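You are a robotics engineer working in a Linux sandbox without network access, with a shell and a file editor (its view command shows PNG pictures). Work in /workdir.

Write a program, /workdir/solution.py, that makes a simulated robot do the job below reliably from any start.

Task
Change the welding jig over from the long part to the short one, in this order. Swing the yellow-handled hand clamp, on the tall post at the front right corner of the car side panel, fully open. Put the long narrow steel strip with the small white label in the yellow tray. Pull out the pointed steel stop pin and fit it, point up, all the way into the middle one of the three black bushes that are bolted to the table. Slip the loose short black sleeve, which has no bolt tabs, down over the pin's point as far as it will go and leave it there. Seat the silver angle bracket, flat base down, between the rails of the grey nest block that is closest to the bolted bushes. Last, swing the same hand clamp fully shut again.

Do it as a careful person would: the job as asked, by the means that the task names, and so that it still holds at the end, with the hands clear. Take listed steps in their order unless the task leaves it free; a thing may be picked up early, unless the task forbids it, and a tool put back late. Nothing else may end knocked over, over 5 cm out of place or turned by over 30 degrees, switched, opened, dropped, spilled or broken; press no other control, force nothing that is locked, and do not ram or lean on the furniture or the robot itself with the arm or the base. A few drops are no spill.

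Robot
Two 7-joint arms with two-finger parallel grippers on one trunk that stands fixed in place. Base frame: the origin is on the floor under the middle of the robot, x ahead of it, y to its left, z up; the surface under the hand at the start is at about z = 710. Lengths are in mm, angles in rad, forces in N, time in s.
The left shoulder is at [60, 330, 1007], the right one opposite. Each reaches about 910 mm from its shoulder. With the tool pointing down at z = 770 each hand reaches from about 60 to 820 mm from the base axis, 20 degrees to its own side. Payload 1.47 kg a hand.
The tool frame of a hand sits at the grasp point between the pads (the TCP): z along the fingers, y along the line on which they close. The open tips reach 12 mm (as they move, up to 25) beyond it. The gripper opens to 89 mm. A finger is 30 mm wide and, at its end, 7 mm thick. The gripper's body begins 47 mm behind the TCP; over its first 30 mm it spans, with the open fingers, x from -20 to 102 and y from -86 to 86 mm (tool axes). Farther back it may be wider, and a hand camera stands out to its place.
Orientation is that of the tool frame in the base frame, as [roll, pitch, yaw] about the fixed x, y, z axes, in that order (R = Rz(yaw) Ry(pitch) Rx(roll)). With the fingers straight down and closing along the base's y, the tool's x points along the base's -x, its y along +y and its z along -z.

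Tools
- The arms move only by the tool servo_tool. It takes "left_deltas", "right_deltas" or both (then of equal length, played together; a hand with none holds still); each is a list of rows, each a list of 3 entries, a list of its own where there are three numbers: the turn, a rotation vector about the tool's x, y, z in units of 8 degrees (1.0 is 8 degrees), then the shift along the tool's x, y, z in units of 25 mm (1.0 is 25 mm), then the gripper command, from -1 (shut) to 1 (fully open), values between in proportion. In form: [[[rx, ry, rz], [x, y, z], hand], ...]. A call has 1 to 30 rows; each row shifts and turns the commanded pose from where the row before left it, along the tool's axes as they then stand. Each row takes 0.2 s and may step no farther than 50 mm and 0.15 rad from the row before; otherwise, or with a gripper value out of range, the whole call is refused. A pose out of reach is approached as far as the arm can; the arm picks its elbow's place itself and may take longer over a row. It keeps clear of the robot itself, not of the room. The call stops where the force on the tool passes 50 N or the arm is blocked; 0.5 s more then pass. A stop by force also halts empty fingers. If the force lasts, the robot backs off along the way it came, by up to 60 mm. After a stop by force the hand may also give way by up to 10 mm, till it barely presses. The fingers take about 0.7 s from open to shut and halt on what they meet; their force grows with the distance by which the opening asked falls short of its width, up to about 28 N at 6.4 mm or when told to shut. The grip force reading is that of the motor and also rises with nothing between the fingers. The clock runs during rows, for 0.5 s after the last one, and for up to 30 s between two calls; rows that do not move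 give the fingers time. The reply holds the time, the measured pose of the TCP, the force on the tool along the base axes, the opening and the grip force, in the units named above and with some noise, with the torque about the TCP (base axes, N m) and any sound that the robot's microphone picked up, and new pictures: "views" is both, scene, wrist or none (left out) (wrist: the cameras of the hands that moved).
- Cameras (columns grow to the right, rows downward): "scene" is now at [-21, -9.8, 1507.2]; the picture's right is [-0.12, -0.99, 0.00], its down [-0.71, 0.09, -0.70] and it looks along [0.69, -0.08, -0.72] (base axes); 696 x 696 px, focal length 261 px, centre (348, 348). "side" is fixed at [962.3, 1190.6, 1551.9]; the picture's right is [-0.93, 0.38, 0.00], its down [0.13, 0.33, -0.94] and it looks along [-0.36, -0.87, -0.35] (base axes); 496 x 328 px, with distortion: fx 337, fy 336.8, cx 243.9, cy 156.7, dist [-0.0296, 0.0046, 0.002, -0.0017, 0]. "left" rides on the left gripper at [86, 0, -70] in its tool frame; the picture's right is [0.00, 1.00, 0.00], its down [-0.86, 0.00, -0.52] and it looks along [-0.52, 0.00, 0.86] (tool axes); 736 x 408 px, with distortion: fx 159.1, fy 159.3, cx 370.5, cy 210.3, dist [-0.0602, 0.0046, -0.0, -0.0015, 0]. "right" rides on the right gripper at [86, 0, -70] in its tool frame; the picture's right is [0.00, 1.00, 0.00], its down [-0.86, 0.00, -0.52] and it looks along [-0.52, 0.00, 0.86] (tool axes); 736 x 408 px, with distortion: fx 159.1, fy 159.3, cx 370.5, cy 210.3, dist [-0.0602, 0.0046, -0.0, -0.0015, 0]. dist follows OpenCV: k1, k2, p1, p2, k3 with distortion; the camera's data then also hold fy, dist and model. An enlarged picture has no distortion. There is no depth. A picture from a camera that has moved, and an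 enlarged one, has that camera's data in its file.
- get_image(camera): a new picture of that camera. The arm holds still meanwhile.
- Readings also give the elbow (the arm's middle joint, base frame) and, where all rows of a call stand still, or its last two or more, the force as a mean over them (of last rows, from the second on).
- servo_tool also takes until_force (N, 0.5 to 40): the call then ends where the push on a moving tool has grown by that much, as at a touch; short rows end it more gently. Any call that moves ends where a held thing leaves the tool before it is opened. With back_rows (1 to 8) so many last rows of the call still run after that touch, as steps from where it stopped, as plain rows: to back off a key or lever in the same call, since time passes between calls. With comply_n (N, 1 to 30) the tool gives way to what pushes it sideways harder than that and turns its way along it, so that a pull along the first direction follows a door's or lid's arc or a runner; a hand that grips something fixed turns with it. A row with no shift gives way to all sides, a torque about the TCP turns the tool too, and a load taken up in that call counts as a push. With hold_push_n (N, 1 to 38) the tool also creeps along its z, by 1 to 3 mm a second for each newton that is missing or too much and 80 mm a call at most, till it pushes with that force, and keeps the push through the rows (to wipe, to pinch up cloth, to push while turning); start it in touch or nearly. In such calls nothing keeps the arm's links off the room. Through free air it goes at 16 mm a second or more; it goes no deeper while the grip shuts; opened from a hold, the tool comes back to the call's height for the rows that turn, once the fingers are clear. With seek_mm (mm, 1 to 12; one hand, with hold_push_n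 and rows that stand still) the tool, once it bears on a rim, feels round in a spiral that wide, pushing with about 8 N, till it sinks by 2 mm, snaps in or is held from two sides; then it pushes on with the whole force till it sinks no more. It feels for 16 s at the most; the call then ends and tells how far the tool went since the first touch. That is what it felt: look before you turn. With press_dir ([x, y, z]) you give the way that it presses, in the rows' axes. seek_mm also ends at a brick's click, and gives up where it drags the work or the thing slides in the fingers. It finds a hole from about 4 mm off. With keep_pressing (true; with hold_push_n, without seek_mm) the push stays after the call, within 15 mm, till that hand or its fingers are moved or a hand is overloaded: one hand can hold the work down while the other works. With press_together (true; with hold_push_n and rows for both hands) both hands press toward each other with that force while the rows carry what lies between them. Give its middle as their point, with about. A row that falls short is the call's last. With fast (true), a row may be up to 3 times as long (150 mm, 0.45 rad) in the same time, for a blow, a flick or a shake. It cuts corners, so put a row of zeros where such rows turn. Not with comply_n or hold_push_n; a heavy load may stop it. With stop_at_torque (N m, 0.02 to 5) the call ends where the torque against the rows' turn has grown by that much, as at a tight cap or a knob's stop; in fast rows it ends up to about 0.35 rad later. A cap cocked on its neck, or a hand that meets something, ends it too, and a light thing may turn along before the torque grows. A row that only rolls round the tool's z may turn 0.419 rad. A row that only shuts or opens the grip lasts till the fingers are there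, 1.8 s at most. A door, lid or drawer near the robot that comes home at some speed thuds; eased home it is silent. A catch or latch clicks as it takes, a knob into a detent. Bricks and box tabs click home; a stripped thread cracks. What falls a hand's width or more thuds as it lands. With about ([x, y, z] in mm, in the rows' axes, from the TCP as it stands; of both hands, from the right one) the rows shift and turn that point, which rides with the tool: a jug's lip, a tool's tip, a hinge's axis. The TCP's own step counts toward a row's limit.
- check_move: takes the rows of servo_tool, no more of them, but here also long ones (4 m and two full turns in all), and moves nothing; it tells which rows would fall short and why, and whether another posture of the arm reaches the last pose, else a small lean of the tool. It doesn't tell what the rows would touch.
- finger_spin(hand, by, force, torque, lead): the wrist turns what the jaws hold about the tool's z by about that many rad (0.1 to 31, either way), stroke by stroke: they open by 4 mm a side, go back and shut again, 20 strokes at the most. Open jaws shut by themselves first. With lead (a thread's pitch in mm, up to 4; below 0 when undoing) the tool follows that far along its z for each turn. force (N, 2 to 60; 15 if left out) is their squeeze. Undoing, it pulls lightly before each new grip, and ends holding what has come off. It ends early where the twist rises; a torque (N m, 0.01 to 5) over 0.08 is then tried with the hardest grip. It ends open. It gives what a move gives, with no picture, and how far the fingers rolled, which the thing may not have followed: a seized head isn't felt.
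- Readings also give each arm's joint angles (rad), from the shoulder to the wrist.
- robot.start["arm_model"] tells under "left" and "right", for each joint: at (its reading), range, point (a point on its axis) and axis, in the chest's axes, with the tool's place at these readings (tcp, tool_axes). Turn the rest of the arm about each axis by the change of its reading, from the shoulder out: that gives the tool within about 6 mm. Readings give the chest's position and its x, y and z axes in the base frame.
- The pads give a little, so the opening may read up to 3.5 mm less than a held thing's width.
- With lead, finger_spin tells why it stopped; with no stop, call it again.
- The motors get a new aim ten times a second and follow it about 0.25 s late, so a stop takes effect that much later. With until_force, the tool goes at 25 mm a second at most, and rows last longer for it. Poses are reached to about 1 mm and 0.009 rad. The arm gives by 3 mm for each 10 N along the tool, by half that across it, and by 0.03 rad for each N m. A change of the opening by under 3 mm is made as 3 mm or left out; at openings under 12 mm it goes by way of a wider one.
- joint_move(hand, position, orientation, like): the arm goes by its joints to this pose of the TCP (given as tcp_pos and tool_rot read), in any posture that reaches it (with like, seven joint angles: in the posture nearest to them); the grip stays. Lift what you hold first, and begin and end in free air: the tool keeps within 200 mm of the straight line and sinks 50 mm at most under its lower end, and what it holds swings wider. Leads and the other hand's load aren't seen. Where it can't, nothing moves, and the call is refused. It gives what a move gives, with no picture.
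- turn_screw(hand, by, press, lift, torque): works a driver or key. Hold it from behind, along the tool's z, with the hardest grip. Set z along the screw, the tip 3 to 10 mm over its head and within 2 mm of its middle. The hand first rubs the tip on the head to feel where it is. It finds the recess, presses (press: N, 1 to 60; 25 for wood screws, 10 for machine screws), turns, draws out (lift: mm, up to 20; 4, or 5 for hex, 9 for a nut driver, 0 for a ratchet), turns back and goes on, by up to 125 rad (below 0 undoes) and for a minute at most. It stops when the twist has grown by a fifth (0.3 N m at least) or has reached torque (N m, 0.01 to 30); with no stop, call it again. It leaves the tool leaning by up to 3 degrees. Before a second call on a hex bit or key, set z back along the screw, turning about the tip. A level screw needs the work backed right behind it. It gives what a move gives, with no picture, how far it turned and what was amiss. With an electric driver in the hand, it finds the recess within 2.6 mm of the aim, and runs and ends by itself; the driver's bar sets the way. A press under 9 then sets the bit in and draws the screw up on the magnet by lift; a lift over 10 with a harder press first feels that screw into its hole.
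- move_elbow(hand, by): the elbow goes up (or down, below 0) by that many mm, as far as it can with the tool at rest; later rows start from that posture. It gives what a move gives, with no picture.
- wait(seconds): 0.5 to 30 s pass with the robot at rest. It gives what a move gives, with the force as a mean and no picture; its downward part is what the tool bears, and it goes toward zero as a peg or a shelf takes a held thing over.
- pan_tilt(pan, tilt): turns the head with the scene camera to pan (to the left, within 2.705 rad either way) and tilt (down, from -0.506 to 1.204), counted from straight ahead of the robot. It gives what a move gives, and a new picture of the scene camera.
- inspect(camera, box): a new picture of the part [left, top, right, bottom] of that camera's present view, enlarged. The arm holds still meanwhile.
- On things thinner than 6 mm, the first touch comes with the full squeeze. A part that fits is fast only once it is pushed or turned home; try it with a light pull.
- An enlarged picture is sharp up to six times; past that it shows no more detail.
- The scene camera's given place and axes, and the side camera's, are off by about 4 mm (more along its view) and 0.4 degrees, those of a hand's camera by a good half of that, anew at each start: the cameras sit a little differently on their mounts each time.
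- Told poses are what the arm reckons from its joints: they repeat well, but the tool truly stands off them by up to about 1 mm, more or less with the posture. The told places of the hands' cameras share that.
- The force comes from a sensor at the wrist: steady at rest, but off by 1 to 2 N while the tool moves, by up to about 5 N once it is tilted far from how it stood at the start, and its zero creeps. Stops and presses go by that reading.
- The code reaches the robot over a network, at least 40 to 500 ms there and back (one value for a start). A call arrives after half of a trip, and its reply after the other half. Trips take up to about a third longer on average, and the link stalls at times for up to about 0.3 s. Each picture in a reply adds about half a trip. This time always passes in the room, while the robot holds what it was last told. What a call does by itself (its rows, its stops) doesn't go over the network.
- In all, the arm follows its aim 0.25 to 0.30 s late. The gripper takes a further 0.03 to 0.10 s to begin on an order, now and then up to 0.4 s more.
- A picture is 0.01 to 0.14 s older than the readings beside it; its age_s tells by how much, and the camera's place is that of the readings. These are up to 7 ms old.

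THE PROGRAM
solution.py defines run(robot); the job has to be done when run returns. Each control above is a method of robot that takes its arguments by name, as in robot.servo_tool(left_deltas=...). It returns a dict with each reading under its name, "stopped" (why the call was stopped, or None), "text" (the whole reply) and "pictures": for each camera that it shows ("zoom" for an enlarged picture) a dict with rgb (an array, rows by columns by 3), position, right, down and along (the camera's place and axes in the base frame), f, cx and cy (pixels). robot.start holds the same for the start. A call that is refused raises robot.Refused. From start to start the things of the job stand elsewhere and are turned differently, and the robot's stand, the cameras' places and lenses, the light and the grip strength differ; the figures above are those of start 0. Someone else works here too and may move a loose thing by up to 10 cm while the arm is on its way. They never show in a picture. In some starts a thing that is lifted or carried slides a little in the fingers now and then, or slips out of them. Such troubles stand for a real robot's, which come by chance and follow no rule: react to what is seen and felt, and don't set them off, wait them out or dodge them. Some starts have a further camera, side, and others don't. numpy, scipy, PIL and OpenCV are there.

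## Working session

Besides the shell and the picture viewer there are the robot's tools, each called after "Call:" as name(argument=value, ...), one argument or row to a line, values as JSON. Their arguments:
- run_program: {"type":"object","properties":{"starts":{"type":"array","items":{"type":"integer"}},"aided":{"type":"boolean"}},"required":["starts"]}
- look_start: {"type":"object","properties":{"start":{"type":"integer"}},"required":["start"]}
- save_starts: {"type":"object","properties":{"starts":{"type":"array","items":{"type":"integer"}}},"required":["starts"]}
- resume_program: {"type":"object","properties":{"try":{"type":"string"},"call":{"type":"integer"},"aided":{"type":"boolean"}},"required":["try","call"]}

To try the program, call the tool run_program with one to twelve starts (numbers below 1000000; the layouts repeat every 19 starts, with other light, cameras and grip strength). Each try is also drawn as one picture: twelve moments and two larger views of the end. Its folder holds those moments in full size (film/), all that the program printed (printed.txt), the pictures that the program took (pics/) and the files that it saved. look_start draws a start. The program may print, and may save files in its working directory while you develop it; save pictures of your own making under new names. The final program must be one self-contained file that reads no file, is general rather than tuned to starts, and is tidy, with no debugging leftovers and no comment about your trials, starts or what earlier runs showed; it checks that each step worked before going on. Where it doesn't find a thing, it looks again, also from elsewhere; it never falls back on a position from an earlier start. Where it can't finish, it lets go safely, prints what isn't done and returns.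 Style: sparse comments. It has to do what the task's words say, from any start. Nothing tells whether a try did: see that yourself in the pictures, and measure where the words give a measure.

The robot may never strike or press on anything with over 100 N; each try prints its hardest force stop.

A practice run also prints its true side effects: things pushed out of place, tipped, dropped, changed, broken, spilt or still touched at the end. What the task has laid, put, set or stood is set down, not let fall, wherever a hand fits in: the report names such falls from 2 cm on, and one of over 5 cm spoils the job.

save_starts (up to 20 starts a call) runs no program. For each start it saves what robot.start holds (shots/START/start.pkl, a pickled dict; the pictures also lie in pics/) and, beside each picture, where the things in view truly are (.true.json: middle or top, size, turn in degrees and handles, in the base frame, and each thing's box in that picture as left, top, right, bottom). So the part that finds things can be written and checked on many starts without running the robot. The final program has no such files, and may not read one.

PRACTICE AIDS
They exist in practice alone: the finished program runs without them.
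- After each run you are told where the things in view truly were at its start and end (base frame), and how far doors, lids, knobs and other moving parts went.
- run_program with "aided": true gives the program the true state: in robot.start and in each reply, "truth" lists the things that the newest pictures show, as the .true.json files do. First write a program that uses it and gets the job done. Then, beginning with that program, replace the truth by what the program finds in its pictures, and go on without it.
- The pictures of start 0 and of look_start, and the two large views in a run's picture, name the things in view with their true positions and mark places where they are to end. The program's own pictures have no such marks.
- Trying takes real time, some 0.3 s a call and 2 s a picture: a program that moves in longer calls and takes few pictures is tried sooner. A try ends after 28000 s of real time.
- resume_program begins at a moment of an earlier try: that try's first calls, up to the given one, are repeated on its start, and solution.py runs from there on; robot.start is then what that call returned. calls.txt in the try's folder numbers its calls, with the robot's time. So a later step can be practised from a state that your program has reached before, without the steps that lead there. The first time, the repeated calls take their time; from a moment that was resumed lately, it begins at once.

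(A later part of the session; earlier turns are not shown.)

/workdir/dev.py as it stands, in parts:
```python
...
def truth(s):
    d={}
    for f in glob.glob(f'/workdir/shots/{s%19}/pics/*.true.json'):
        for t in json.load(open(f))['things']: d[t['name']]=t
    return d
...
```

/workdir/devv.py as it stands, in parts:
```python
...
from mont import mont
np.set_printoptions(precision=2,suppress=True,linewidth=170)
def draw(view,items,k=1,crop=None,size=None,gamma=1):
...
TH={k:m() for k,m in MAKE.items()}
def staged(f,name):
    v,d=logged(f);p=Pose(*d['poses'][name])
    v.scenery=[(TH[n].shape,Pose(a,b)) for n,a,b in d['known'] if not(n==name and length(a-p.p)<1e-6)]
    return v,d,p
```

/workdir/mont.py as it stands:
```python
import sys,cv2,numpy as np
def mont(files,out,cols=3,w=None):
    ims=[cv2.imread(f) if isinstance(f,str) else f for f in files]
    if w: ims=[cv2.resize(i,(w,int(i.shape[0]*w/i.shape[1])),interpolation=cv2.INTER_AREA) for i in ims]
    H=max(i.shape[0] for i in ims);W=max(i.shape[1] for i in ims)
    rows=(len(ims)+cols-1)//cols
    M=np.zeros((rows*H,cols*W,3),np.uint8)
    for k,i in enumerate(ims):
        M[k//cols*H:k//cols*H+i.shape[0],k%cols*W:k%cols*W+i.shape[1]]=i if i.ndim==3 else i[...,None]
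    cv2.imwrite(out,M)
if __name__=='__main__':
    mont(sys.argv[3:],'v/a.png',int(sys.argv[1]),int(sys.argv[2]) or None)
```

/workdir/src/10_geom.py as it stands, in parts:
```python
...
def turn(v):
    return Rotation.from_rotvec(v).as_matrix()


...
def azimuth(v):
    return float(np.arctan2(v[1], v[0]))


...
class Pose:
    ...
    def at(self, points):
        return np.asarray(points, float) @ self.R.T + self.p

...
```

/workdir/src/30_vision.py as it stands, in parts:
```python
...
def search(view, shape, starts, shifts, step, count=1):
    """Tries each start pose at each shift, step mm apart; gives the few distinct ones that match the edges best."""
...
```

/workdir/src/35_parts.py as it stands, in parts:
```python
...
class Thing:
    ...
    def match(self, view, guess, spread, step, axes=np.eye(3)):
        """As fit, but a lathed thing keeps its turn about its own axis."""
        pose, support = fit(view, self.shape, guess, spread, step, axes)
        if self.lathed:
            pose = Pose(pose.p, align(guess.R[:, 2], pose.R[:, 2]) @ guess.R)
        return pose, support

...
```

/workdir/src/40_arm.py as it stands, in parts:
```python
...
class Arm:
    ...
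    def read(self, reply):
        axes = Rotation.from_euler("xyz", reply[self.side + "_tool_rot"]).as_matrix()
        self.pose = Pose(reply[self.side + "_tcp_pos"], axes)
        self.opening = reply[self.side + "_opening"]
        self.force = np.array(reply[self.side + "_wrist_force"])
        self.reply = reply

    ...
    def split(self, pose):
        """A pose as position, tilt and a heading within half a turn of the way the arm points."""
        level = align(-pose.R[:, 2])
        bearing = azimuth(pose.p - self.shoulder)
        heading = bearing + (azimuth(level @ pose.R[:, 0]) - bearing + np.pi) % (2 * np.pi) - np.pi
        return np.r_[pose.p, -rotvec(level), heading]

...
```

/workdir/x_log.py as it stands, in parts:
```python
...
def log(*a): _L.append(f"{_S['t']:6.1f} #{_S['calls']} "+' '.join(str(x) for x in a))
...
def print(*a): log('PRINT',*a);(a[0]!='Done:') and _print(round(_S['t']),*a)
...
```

```bash
cd /workdir && f(){ awk "/$2/{p=1} p" runs/$1/log.txt | awk "{print} /$3/{exit}" | grep -v -E "settle|feel 5 False" | sed 's/ q \[.*//; s/ tq \[.*//' | cut -c8-175; }; echo S7; f 018_start7 "plan sleeve" "Done: seat"; 
```

```text
S7
#74 plan sleeve (0.2, 'left', 'w', 41, 'lean', 0, 'head', -45, '->', 0, -15)
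#79 sight sleeve True [0.87] d [-1.1  1.3  0.8] [378.2 109.  709.7] tilt 0.3 yaw 0.0 err [ 0.2 -0.1 -0.3] tilt 0 yaw -70.0 016_sleeve
#83 grip left 0 -> 42.8 p [379.6 109.2 742.4] f [ 0.   0.  -0.3]
#84    STOP servo_tool stopped in row 5 (left hand): the held thing left the tool; the commanded pose is now the measured one
#84 feel 20 True left [-0.9  0.5 -0.2] f [-0.1  0.  -0.3]
#84 pick TROUBLE the sleeve did not come along
#85 grip left 24 -> 23.9 p [379.1 108.3 778.7] f [-0.1  0.  -0.2]
#86 PRINT Trouble: the sleeve did not come along
#90 spot sleeve 3 True [367.9 111.9 708.8] tilt 0.5 yaw -0.0 err [-11.2  -0.2  -1.2] tilt 0 yaw -72.0 
#90 plan sleeve (0.2, 'left', 'w', 41, 'lean', 1, 'head', -30, '->', 0, -30)
#92 sight sleeve True [0.93] d [11.1  0.3  1. ] [379.1 112.2 709.8] tilt 0.1 yaw 0.0 err [ 0.1  0.2 -0.2] tilt 0 yaw -72.0 017_sleeve
#92 plan sleeve (0.2, 'left', 'w', 41, 'lean', 0, 'head', -45, '->', 0, -15)
#94 sight sleeve True [0.92] d [-0.2  0.2  0. ] [378.9 112.4 709.8] tilt 0.1 yaw 0.0 err [-0.1  0.4 -0.2] tilt 0 yaw -72.0 018_sleeve
#98 grip left 0 -> 42.8 p [378.4 112.5 743.1] f [0.  0.1 0. ]
#99 feel 20 False left [ 0.8 -0.2 -0.4] f [ 0.2  0.1 -2.4]
#101 in hand sleeve [0.82, 0.81, 0.79] d [ 0.4  0.1 -0.6] [ 0.  -0.1  0. ] err [-0.  -0.6  0.3] tilt 0 yaw -42.0
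#101 sight bush True [0.78] d [-0.2  0.7 -0.2] [579.4  50.2 708.3] tilt 0.5 yaw -0.1 err [-0.6  0.2 -1.7] 019_bush
#103 in hand sleeve [0.82, 0.83, 0.83] d [ 0. -0. -0.] [ 0. -0.  0.] err [ 0.3 -0.4  0.4] tilt 1 yaw -42.0
#103 sight bush True [0.76] d [-0.4  0.1  0.1] [579.1  50.3 708.3] tilt 0.5 yaw -0.3 err [-0.9  0.3 -1.7] 020_bush
#108 feel 8 True left [ -0.   -0.  -34.5] f [ 0.2  0.  -1.9]
#109 grip left 63 -> 63.6 p [579.3  49.8 807.2] f [ 0.1 -0.1  0. ]
#112 sight sleeve True [0.94] d [-0.2  0.1 -0.2] [580.1  50.2 774.7] tilt 0.6 yaw 29.6 err [0.2 0.1 0.7] tilt 1 yaw -42.0 021_sleeve
#112 PRINT Done: slip the sleeve over the pin
#112 plan bracket (2.2, 'left', 'w', 2.9, 'lean', 1, 'head', 39, '->', 1, -90)
#115 sight bracket True [0.81] d [0.2 2.1 1.5] [394.9 210.7 711.3] tilt 0.8 yaw -141.5 err [ 0.8 -0.2  1.3] tilt 0 yaw -142.0 022_bracket
#119 grip left 0 -> 2.8 p [409.5 192.4 751.6] f [-0.2  0.1  0.4]
#120 sight bracket True [0.75, 0.75] d [-0.6 -0.5 -1.3] [394.3 210.2 710. ] tilt 0.5 yaw -141.8 err [ 0.5 -0.8  0. ] tilt 0 yaw -142.0 023_bracket
#121 feel 20 False left [0.  0.2 0.4] f [ 0.2  0.  -1.7]
#122    STOP servo_tool stopped in row 9 (left hand): the held thing left the tool; the commanded pose is now the measured one
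#122 travel TROUBLE the left hand did not get there (stopped in row 9 (left hand): the held thing left the tool; the commanded pose is now the measured one)
#122 carry TROUBLE the left hand did not get there (stopped in row 9 (left hand): the held thing left the tool; the commanded pose is now the measured one)
#122 lower TROUBLE the left hand did not get there (stopped in row 9 (left hand): the held thing left the tool; the commanded pose is now the measured one)
#123 grip left 22 -> 22.0 p [485.3 235.3 807.5] f [ 0.  -0.1 -0.2]
#124 PRINT Trouble: the left hand did not get there (stopped in row 9 (left hand): the held thing left the tool; the commanded pose is now the measured one)
#128 spot bracket 3 True [451.  244.7 710.2] tilt 1.7 yaw 178.8 err [-12.8  -0.8   0.2] tilt 0 yaw 178.0 
#128 plan bracket (2.0, 'left', 'w', 2.9, 'lean', 2, 'head', -1, '->', 1, -90)
#130 sight bracket True [0.75, 0.76] d [13.   0.5 -0.5] [464.  245.3 709.7] tilt 0.7 yaw 177.9 err [ 0.2 -0.  -0.3] tilt 0 yaw 178.0 024_bracket
#130 plan bracket (1.9, 'left', 'w', 2.9, 'lean', 1, 'head', -2, '->', 1, -90)
#132 sight bracket True [0.81] d [0.3 0.1 1.1] [464.3 245.3 710.8] tilt 0.3 yaw 178.3 err [0.4 0.1 0.8] tilt 0 yaw 178.0 025_bracket
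#136 grip left 0 -> 2.8 p [462.9 221.4 750.1] f [-0.2  0.3  0.1]
#137 sight bracket True [0.69, 0.69] d [ 0.2 -0.7 -0.1] [464.5 244.7 710.7] tilt 0.3 yaw 178.0 err [ 0.5 -0.5  0.7] tilt 0 yaw 178.0 026_bracket
#138 feel 20 False left [0.6 1.  0.4] f [-0.1  0.  -1.6]
#140 in hand bracket [0.7, 0.7, 0.7] d [ 0.6  0.1 -0.9] [0.1 0.5 0.2] err [-0.6 -0.9  1.9] tilt 1 yaw 90.0
#140 sight nest True [0.59] d [ 1.7  3.9 -0.8] [600.3 291.5 738.4] tilt 1.5 yaw -89.8 err [ 0.3  1.5 -1.6] 027_nest
#142 in hand bracket [0.69, 0.7, 0.66] d [-0.  -0.   0.1] [-0.2 -0.1 -0. ] err [-0.6 -0.9  2.3] tilt 2 yaw 91.0
#142 sight nest True [0.61] d [ 0.1 -1.8  2.4] [600.4 289.6 740.8] tilt 0.8 yaw -89.7 err [ 0.4 -0.4  0.8] 028_nest
#149 feel 8 True left [ -0.4   0.5 -44.8] f [-0.1  0.6  0.3]
#152 in hand bracket [0.72, 0.71, 0.69] d [-0.   0.  -0.1] [ 0.2  0.2 -0. ] err [-0.7 -1.3  2.9] tilt 2 yaw 91.0
#152 sight nest True [0.58] d [ 1.1  1.3 -0.1] [601.5 290.9 740.7] tilt 4.1 yaw -89.8 err [1.5 0.9 0.7] 029_nest
#155 in hand bracket [0.71, 0.69, 0.71] d [ 0.  -0.   0.1] [-0.2 -0.1  0.1] err [-0.3 -0.8  1.6] tilt 4 yaw 91.0
#155 sight nest True [0.61] d [-0.3  0.1 -1. ] [601.2 291.1 739.8] tilt 3.5 yaw -89.8 err [ 1.2  1.1 -0.2] 030_nest
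#160 feel 8 True left [ -0.7  -0.5 -48.8] f [0.7 0.5 2.8]
#164 in hand bracket [0.7, 0.72, 0.71] d [ 0. -0. -0.] [0.1 1.  0. ] err [-0.  -1.7  2.2] tilt 3 yaw 91.0
#164 sight nest True [0.59] d [-0.3 -0.5  0.5] [600.9 290.6 740.3] tilt 2.2 yaw -90.1 err [0.9 0.6 0.3] 031_nest
#166 in hand bracket [0.7, 0.68, 0.75] d [ 1.1 -0.  -1.3] [-1.8  0.1 -0.2] err [-0.  -2.4  2.7] tilt 3 yaw 91.0
#166 sight nest True [0.56] d [ 0.3  0.2 -0.3] [601.2 290.8 740. ] tilt 3.1 yaw -89.8 err [1.2 0.8 0. ] 032_nest
#169 feel 8 True left [ -0.3  -0.2 -47.9] f [0.  0.3 1.3]
#173 in hand bracket [0.75, 0.73, 0.74] d [-0.6  0.1  0.6] [1.1 0.4 0.2] err [ 0.1 -1.5  2.3] tilt 2 yaw 90.0
#173 sight nest True [0.58] d [-0.5 -0.3 -0.1] [600.7 290.6 739.9] tilt 1.9 yaw -90.0 err [ 0.7  0.6 -0.1] 033_nest
#175 in hand bracket [0.68, 0.68, 0.69] d [-0.3 -0.   0.4] [0.4 0.  0.1] err [ 0.4 -1.2  2.6] tilt 2 yaw 90.0
#175 sight nest True [0.56] d [ 1.4 -0.2  1.7] [602.1 290.4 741.6] tilt 5.1 yaw -89.6 err [2.1 0.4 1.6] 034_nest
#178 feel 8 True left [ -0.9  -0.  -47.9] f [0.  0.  1.6]
#181 in hand bracket [0.73, 0.68, 0.68] d [ 0.   0.  -0.1] [ 0.2  0.2 -0.1] err [-0.  -0.8  1.9] tilt 6 yaw 91.0
#181 sight nest False [0.54] d [0. 0. 0.] [602.1 290.4 741.6] tilt 5.1 yaw -89.6 err [2.1 0.4 1.6] 035_nest
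#181 carry TROUBLE the nest cannot be made out
#181 lower TROUBLE the nest cannot be made out
#181 plan bracket (0.4, 'left', 'w', 2.9, 'lean', 7, 'head', -89, '->', 3, 1)
#182    STOP servo_tool stopped in row 13 (left hand): the held thing left the tool; the commanded pose is now the measured one
#182 travel TROUBLE the left hand did not get there (stopped in row 13 (left hand): the held thing left the tool; the commanded pose is now the measured one)
#183 feel 5 True left [ -0.3   0.5 -25.4] f [ 0.  -0.2 -0.3]
#184 grip left 25 -> 24.8 p [436.  238.5 736.2] f [ 0.1 -1.2  2. ]
#187 sight bracket False [0.1, 0.13] d [0. 0. 0.] [437.6 261.9 697.1] tilt 0.2 yaw 176.3 err [-40.4 -14.1 -12.9] tilt 0 yaw 152.0 036_bracket
#187 PRINT Trouble: the nest cannot be made out
#191 spot bracket 3 True [466.  275.5 709.6] tilt 1.5 yaw 153.1 err [-12.   -1.1  -0.4] tilt 0 yaw 152.0 
#191 plan bracket (2.7, 'left', 'w', 2.9, 'lean', 2, 'head', -27, '->', 5, -90)
#193 sight bracket True [0.73, 0.75] d [13.1 -0.1  1.7] [479.1 275.4 711.3] tilt 2.7 yaw 151.5 err [ 0.5 -1.3  1.3] tilt 0 yaw 152.0 037_bracket
#193 plan bracket (2.7, 'left', 'w', 2.9, 'lean', 3, 'head', -29, '->', 5, -90)
#195 sight bracket True [0.75, 0.75] d [-0.1 -0.4  1.6] [479.1 275.  713. ] tilt 1.4 yaw 151.8 err [ 0.6 -1.3  2.9] tilt 0 yaw 152.0 038_bracket
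#199 grip left 0 -> 2.8 p [467.3 253.7 752.2] f [ 0.1 -0.2  0.2]
#200 sight bracket True [0.8] d [-0.6 -0.  -1.7] [478.5 274.9 711.3] tilt 0.3 yaw 151.9 err [ 0.5 -0.2  1.3] tilt 1 yaw 152.0 039_bracket
#201 feel 20 False left [-0.4 -0.1  0.2] f [ 0.2 -0.2 -1.8]
#203 in hand bracket [0.73, 0.72, 0.77] d [ 0.5 -0.7 -0.7] [ 0.   0.2 -0. ] err [-0.  -1.5  1.3] tilt 4 yaw 91.0
#203 sight nest True [0.62] d [-1.4  0.3 -1.7] [600.7 290.7 739.9] tilt 2.8 yaw -90.2 err [ 0.7  0.7 -0.1] 040_nest
#205 in hand bracket [0.71, 0.7, 0.71] d [-0.2 -0.   0.3] [ 0.1 -0.1 -0. ] err [-0.3 -0.4  2. ] tilt 2 yaw 90.0
#205 sight nest True [0.65] d [-0.7 -0.8  0.7] [600.  289.9 740.6] tilt 1.4 yaw -89.8 err [-0.  -0.1  0.6] 041_nest
#212 feel 8 True left [  0.2  -0.  -33.9] f [ 0.1  0.  -0.3]
#213 grip left 25 -> 24.8 p [577.3 289.8 782.6] f [ 0.2 -0.1 -0.2]
#216 sight bracket True [0.75, 0.76] d [ 0.5  0.1 -0. ] [601.  290.1 741.6] tilt 0.4 yaw 90.2 err [-0.2 -1.   1.6] tilt 0 yaw 90.0 042_bracket
#216 PRINT Done: seat the bracket in the nest
```

```bash
cd /workdir && python3 mont.py 2 780 runs/018_start7/028_nest.jpg runs/018_start7/041_nest.jpg $(ls runs/018_start13/*_nest.jpg | head -1) $(ls runs/018_start4/*_nest.jpg | tail -1); grep -E "nest|feel 8" runs/018_start13/log.txt | cut -c8-150 | head -20
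```

```text
#20 feel 8 False left [ 0.8 -0.9  0.5] f [ 0.3 -0.1 -0.2] tq [ 0.1 -0.4  0. ]
#46 feel 8 True left [  0.7   1.  -35.8] f [-0.4 -0.3  0.6] tq [ 0.2 -0.1 -0.1]
#68 feel 8 True left [ -0.4  -0.7 -36.1] f [ 0.4 -0.5  0.7] tq [0.5 0.9 0. ]
#89 feel 8 True left [ -0.5   0.5 -34.9] f [-0.4  0.4 -1.9] tq [-0.1 -0.1  0. ]
#118 sight nest False [0.52] d [0. 0. 0.] [548.7 339.9 737.8] tilt 1.0 yaw -90.5 err [-1.3 -0.1 -2.2] 023_nest
#118 carry TROUBLE the nest cannot be made out
#118 lower TROUBLE the nest cannot be made out
#124 PRINT Trouble: the nest cannot be made out
#134 sight nest True [0.68] d [ 1.2 -0.3  2.9] [549.9 339.6 740.8] tilt 0.7 yaw -90.1 err [-0.1 -0.4  0.8] 027_nest
#136 sight nest True [0.56] d [ 1.4  0.2 -0.1] [551.2 339.8 740.6] tilt 2.9 yaw -89.4 err [ 1.2 -0.2  0.6] 028_nest
#143 feel 8 True left [ -0.3  -0.3 -47.2] f [-0.7  0.7  1.5] tq [-1.4 -1.4 -0.1]
#147 sight nest True [0.61] d [-0.5  0.6 -0.2] [550.7 340.4 740.5] tilt 2.4 yaw -89.7 err [0.7 0.4 0.5] 029_nest
#149 sight nest True [0.6] d [ 0.  -0.5  1.5] [550.8 339.9 741.9] tilt 3.3 yaw -89.9 err [ 0.8 -0.1  1.9] 030_nest
#151 feel 8 True left [ -0.2  -0.4 -33.2] f [-0.8  0.1 -1. ] tq [-1.4 -1.  -0.1]
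#155 PRINT Done: seat the bracket in the nest
#166 feel 8 False left [-0.8 -0.   0.5] f [ 0.5 -0.1 -0.2] tq [-0.2 -0.6 -0.1]
```

View /workdir/v/a.png

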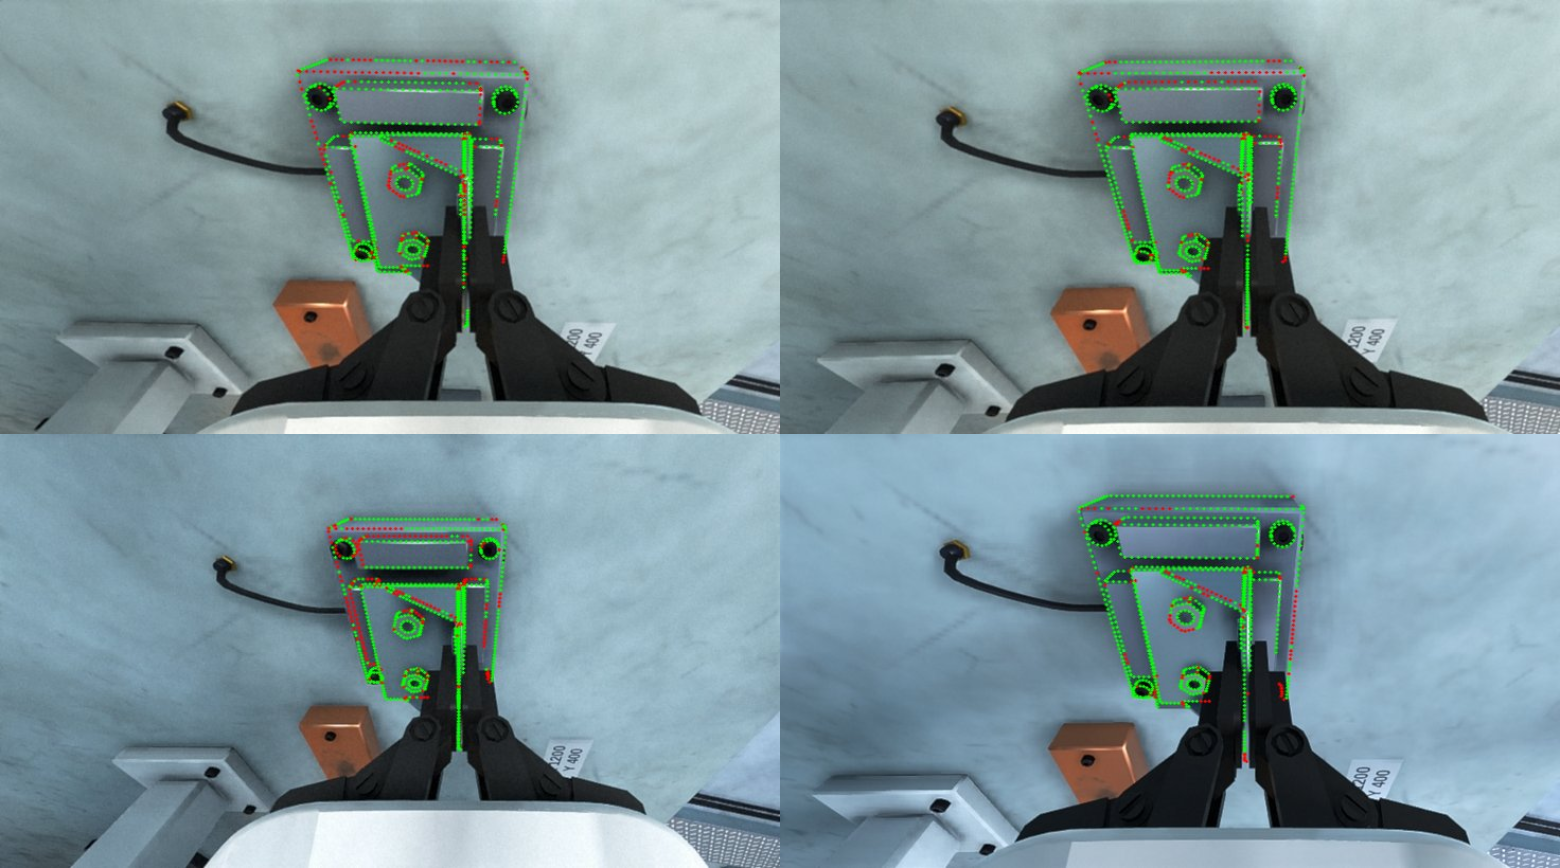

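```bash
cd /workdir && cat > st.py <<'E'
import sys,glob,re
for run in [r for p in sys.argv[1:] for r in sorted(glob.glob('runs/'+p),key=lambda r:(r[:8],int(r.split('start')[1])))]:
    try: L=open(run+'/log.txt').read().split('\n')
    except: continue
    cur=None;out={}
    for l in L:
        m=re.search(r'in hand (\w+)',l)
        if m: cur=m[1]
        m=re.search(r'feel 8 True left \[(.*?)\]',l)
        if m and cur: out.setdefault(cur,[]).append(round(-35-float(m[1].split()[2])))
    print(run[5:],' '.join(f'{k}{v}' for k,v in out.items()),'pulls',sum('pulled' in l for l in L),'slips',sum('left the tool' in l and 'STOP' in l for l in L))
E
python3 st.py '016*' '018*'; f(){ awk "/$2/{p=1} p" runs/$1/log.txt | awk "{print} /$3/{exit}" | grep -v -E "settle" | sed 's/ q \[.*//; s/ tq \[.*//' | cut -c8-150; }; echo S14; f 018_start14 "plan sleeve" "in hand"
```

```text
016_start2  pulls 3 slips 0
016_start3 strip[1] pin[1] sleeve[0] bracket[11, 0] pulls 4 slips 0
016_start4 strip[1] pulls 2 slips 0
016_start5 strip[1] pin[2] sleeve[-1] bracket[11, -1] pulls 4 slips 0
016_start8 strip[1] pin[17, -4] sleeve[0] bracket[-2] pulls 6 slips 0
016_start9 strip[1] pin[-1] sleeve[-1] bracket[-1] pulls 4 slips 0
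016_start12 strip[4] pin[-1] sleeve[0] bracket[-1] pulls 4 slips 0
016_start18 strip[-1] pin[-1] sleeve[-1] bracket[-2] pulls 4 slips 0
018_start2 strip[0] pin[-1] sleeve[0] bracket[13, 11, 11, 10, -2] pulls 2 slips 0
018_start4 strip[0] pin[-1] sleeve[0] bracket[-2] pulls 2 slips 0
018_start6 strip[2] pin[0] sleeve[-1] bracket[-2] pulls 2 slips 1
018_start7 strip[3] pin[0] sleeve[0] bracket[10, 14, 13, 13, -1] pulls 2 slips 3
018_start10 strip[2] pin[0] sleeve[0] bracket[11, -1] pulls 2 slips 0
018_start13 strip[1] pin[1] sleeve[0] bracket[12, -2] pulls 2 slips 0
018_start14 strip[0] pin[-1] sleeve[-1] bracket[-2] pulls 2 slips 2
018_start15 strip[2] pin[0] sleeve[-1] bracket[9, 3, 9, -2] pulls 2 slips 0
S14
#76 plan sleeve (0.9, 'left', 'w', 41, 'lean', 1, 'head', -30, '->', 0, -29)
#79 sight sleeve True [0.96] d [0.5 1.5 2.8] [390.6  39.8 709.6] tilt 0.2 yaw -0.0 err [-0.4 -0.2 -0.4] tilt 0 yaw 47.0 016_sleeve
#81 feel 5 True left [ 0.2  1.  -7.7] f [-0.7  0.3  1.1]
#81 pick TROUBLE the hand met something beside the sleeve
#82 PRINT Trouble: the hand met something beside the sleeve
#87 spot sleeve 3 True [430.3  83.4 708.9] tilt 0.7 yaw -0.0 err [ 2.2  0.4 -1.1] tilt 0 yaw 46.0 
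#87 plan sleeve (0.1, 'left', 'w', 41, 'lean', 1, 'head', -30, '->', 0, -29)
#90 sight sleeve True [0.95] d [-2.5 -0.6  0.8] [427.8  82.8 709.6] tilt 0.2 yaw -0.0 err [-0.2 -0.2 -0.4] tilt 0 yaw 46.0 017_sleeve
#92 feel 5 False left [-0.3 -0.3 -0.1] f [-0.3  0.   0.4]
#93 feel 5 False left [-0.2 -0.2 -0.6] f [-0.2  0.   0.1]
#94 grip left 0 -> 42.5 p [427.6  83.1 743.3] f [-0.3 -0.2  0.4]
#95    STOP servo_tool stopped in row 5 (left hand): the held thing left the tool; the commanded pose is now the measured one
#95 feel 20 True left [ 0.4 -0.2  0.8] f [-0.4  0.4  0.1]
#95 pick TROUBLE the sleeve did not come along
#96 grip left 31 -> 30.8 p [427.9  83.1 778. ] f [-0.2  0.4 -0.1]
#97 PRINT Trouble: the sleeve did not come along
#101 spot sleeve 3 True [431.1  86.4 708.9] tilt 0.9 yaw -0.0 err [ 1.8  0.4 -1.1] tilt 0 yaw 53.0 
#101 plan sleeve (0.1, 'left', 'w', 41, 'lean', 1, 'head', -30, '->', 0, -29)
#103 sight sleeve True [0.91] d [-2.5 -0.7  0.5] [428.6  85.8 709.4] tilt 0.3 yaw 0.0 err [-0.5 -0.2 -0.6] tilt 0 yaw 53.0 018_sleeve
#105 feel 5 False left [-0.  -0.3  0.3] f [-0.2 -0.1  0.1]
#106 feel 5 False left [-0.2 -0.4 -0.5] f [-0.4  0.1  0.3]
#107 grip left 0 -> 40.0 p [428.3  85.5 742.2] f [-0.3  0.5  0. ]
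#108    STOP servo_tool stopped in row 5 (left hand): the held thing left the tool; the commanded pose is now the measured one
#108 feel 20 True left [0.  0.6 6. ] f [-0.4  0.   0. ]
#108 pick TROUBLE the sleeve did not come along
#109 grip left 22 -> 22.0 p [428.4  85.3 772.1] f [-0.3  0.1  0.1]
#110 PRINT Trouble: the sleeve did not come along
#114 spot sleeve 3 True [431.1  86.9 708.9] tilt 0.7 yaw 0.0 err [ 1.9  0.9 -1.1] tilt 0 yaw 60.0 
#114 plan sleeve (0.1, 'left', 'w', 41, 'lean', 1, 'head', -30, '->', 0, -29)
#116 sight sleeve True [0.96] d [-2.4 -0.5  1.2] [428.7  86.4 710.1] tilt 0.2 yaw -0.0 err [-0.3  0.4  0.1] tilt 0 yaw 60.0 019_sleeve
#118 feel 5 False left [ 0.1 -0.2  0.5] f [-0.3  0.1  0.2]
#119 feel 5 False left [-0.1  0.6 -0.1] f [-0.1  0.1  0.1]
#120 grip left 0 -> 40.0 p [428.6  86.  743.2] f [-0.3 -0.2  0.3]
#121 feel 20 False left [ 0.9 -0.4  0.5] f [-0.4 -0.1 -2.3]
#123 in hand sleeve [0.81, 0.81, 0.8] d [-0.1 -0.1 -0.3] [ 0.1 -0.1 -0. ] err [ 0.3 -0.6  0.2] tilt 0 yaw 61.0
```

```bash
cd /workdir && cat > t12.py <<'E'
from devv import *
import re
N=TH['nest'];Bk=TH['bracket']
def items():
  for run in sorted(glob.glob('runs/016_start*')+glob.glob('runs/018_start*')):
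    try: L=open(run+'/log.txt').read().split('\n')
    except: continue
    T=truth(int(run.split('start')[1]));top=np.array(T['right bracket nest']['top'],float);rows=[]
    for i,l in enumerate(L):
        m=re.search(r'sight nest \w+ .* (\d+_nest)',l);b=re.search(r'in hand bracket .* err \[(.*?)\] tilt (\d+) yaw (\S+)',L[i-1])
        if m and b:
            v,d,p=staged(f'{run}/{m[1]}.pkl','nest');bp=Pose(*d['poses']['bracket'])
            rows.append((v,p,bp,bp.at(Bk.centre)-np.array(b[1].split(),float),float(b[3]),int(b[2]),top))
    if rows: yield run,rows
if __name__=='__main__':
  for run,rows in items():
    print(run[5:])
    for v,p,bp,bt,byaw,btilt,top in rows[:2]:
        lev=Pose(p.p*[1,1,0]+[0,0,740],turn(azimuth(p.R[:,0])*Z));out=f'  old {p.p-top} br {bp.at(Bk.centre)-bt} y{np.degrees(azimuth(bp.R[:,0]))-byaw:.1f}'
        for zs in .02,.3:
            q,s=N.match(v,lev,[8,8,zs,.01,.01,8],2.5);out+=f' | {q.p-top} {np.degrees(azimuth(q.R[:,0]))+90:.1f} s{s:.2f}'
        print(out)
E
sed -i 's/precision=2,suppress=True,linewidth=170/precision=1,suppress=True,linewidth=170/' devv.py; OMP_NUM_THREADS=1 python3 t12.py
```

```text
016_start12
  old [-0.6 -0.7 -0.9] br [-0.9 -0.1  1.2] y1.0 | [-0.8 -0.6 -0. ] -0.2 s0.71 | [-0.7 -0.6 -0.2] -0.2 s0.71
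  old [-0.9 -0.2  0.4] br [-0.4  0.   0.8] y0.2 | [-0.4 -0.4 -0. ] 0.2 s0.68 | [-0.2 -0.5 -0.2] 0.2 s0.66
016_start18
  old [0.2 0.7 1.1] br [0.  0.7 1.7] y-0.1 | [0.3 0.4 0. ] -0.1 s0.75 | [0.3 0.5 0.5] -0.1 s0.74
  old [0.1 0.7 1.3] br [-0.3  1.   1.9] y0.3 | [0.2 0.4 0. ] -0.0 s0.76 | [0.1 0.5 0.7] -0.0 s0.77
016_start3
  old [-0.1  0.   0.3] br [-0.1  0.4  1.4] y0.3 | [-0.1 -0.2  0. ] -0.1 s0.72 | [-0.1 -0.2  0.2] -0.1 s0.72
  old [0.  0.  0.1] br [-0.7  1.2  1.4] y0.8 | [ 0.1 -0.1  0. ] -0.1 s0.78 | [ 0.1 -0.1  0.2] -0.1 s0.78
016_start5
  old [1.1 0.8 1.9] br [0.  1.7 2.9] y0.2 | [ 1.3 -0.2  0. ] 0.9 s0.66 | [1.3 0.1 0.8] 0.7 s0.73
  old [0.9 1.  1.4] br [0.1 1.2 2.1] y0.1 | [1.  0.6 0. ] 0.5 s0.62 | [1.  0.9 1. ] 0.2 s0.73
016_start8
  old [-0.2  0.6 -0.2] br [-0.4  0.1  0.7] y0.1 | [-0.2  0.6  0. ] -0.2 s0.72 | [-0.2  0.6  0. ] -0.2 s0.72
  old [-0.1 -0.1  1.1] br [-0.6 -0.7  1.2] y-0.1 | [0.1 0.1 0. ] 0.1 s0.76 | [-0.1 -0.   0.5] 0.1 s0.75
016_start9
  old [-0.1 -0.7  0.6] br [-0.5 -1.   2.7] y-0.3 | [ 0.1 -0.6  0. ] 0.1 s0.72 | [ 0.  -0.7  0.4] 0.1 s0.72
  old [ 0.5 -0.5  0.9] br [ 0.1 -0.6  1.2] y-0.9 | [ 0.3 -0.5  0. ] 0.1 s0.73 | [ 0.3 -0.6  0.5] 0.1 s0.74
018_start10
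  old [0.1 0.3 0.5] br [-0.6  1.4  2. ] y0.5 | [0.2 0.1 0. ] 0.0 s0.67 | [0.1 0.2 0.5] -0.1 s0.69
  old [0.2 0.6 0.6] br [-0.2  0.9  1.1] y-0.2 | [0.3 0.2 0. ] -0.2 s0.65 | [0.2 0.4 0.5] -0.2 s0.65
018_start13
  old [-1.3 -0.1 -2.2] br [-0.5 -0.8  2.1] y-0.7 | [-0.4  0.9  0. ] -0.0 s0.59 | [-0.4  0.9  0. ] -0.0 s0.59
  old [-0.1 -0.4  0.8] br [ 0.1 -1.   2.5] y-0.7 | [-0.1  0.3  0. ] -0.3 s0.68 | [-0.1  0.2  0.1] -0.3 s0.69
018_start14
  old [-0.6  0.6  0.6] br [-0.1  0.   0.6] y0.0 | [-0.3  0.2  0. ] 0.1 s0.66 | [-0.4  0.4  0.4] 0.1 s0.65
  old [-0.8  0.7  0.4] br [-0.7  0.   0.1] y0.0 | [-0.7  0.4  0. ] 0.1 s0.72 | [-0.8  0.4  0.2] 0.1 s0.71
018_start15
  old [-0.4 -0.6 -0.4] br [-0.8 -0.9  0.8] y-0.1 | [-0.6 -1.1 -0. ] 0.3 s0.65 | [-0.6 -1.1 -0. ] 0.3 s0.65
  old [-0.6 -0.8  0.5] br [-0.1 -0.7  1.3] y-0.3 | [0.1 0.  0. ] -0.7 s0.59 | [0.2 0.  0.2] -0.7 s0.57
018_start2
  old [-0.   1.3 -1.3] br [-1.4 -1.   1.4] y-0.9 | [-0.6 -0.5 -0. ] 0.1 s0.69 | [-0.4 -0.4 -0.4] 0.2 s0.69
  old [ 0.3  1.2 -1. ] br [-0.7 -1.   1.5] y-0.0 | [-0.5 -0.4  0. ] -0.1 s0.66 | [-0.5 -0.4  0. ] -0.1 s0.67
018_start4
  old [-0.5 -0.3  0.5] br [-0.6 -0.5  1.3] y-0.7 | [-0.3 -0.2  0. ] 0.2 s0.80 | [-0.4 -0.2  0.2] 0.2 s0.79
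  old [-0.2 -0.6  1.5] br [ 0.  -0.1  1.1] y0.1 | [ 0.1 -0.2  0. ] 0.3 s0.75 | [ 0.1 -0.2  0.2] 0.3 s0.74
018_start6
  old [ 0.1 -0.3  0.9] br [-0.2 -0.8  1.2] y-0.2 | [ 0.3 -0.1  0. ] -0.3 s0.72 | [ 0.1 -0.2  0.4] -0.2 s0.72
  old [-0.1 -0.9  1.4] br [-0.5 -0.9  1. ] y-0.2 | [ 0.2 -0.7  0. ] 0.2 s0.74 | [-0.1 -0.8  0.5] 0.1 s0.77
018_start7
  old [ 0.3  1.5 -1.6] br [-0.6 -0.9  1.9] y-0.3 | [0.1 0.3 0. ] -0.3 s0.65 | [0.1 0.3 0.2] -0.3 s0.64
  old [ 0.4 -0.4  0.8] br [-0.6 -0.9  2.3] y-0.8 | [ 0.4 -0.4  0. ] 0.4 s0.61 | [ 0.3 -0.5  0.2] 0.4 s0.61
```

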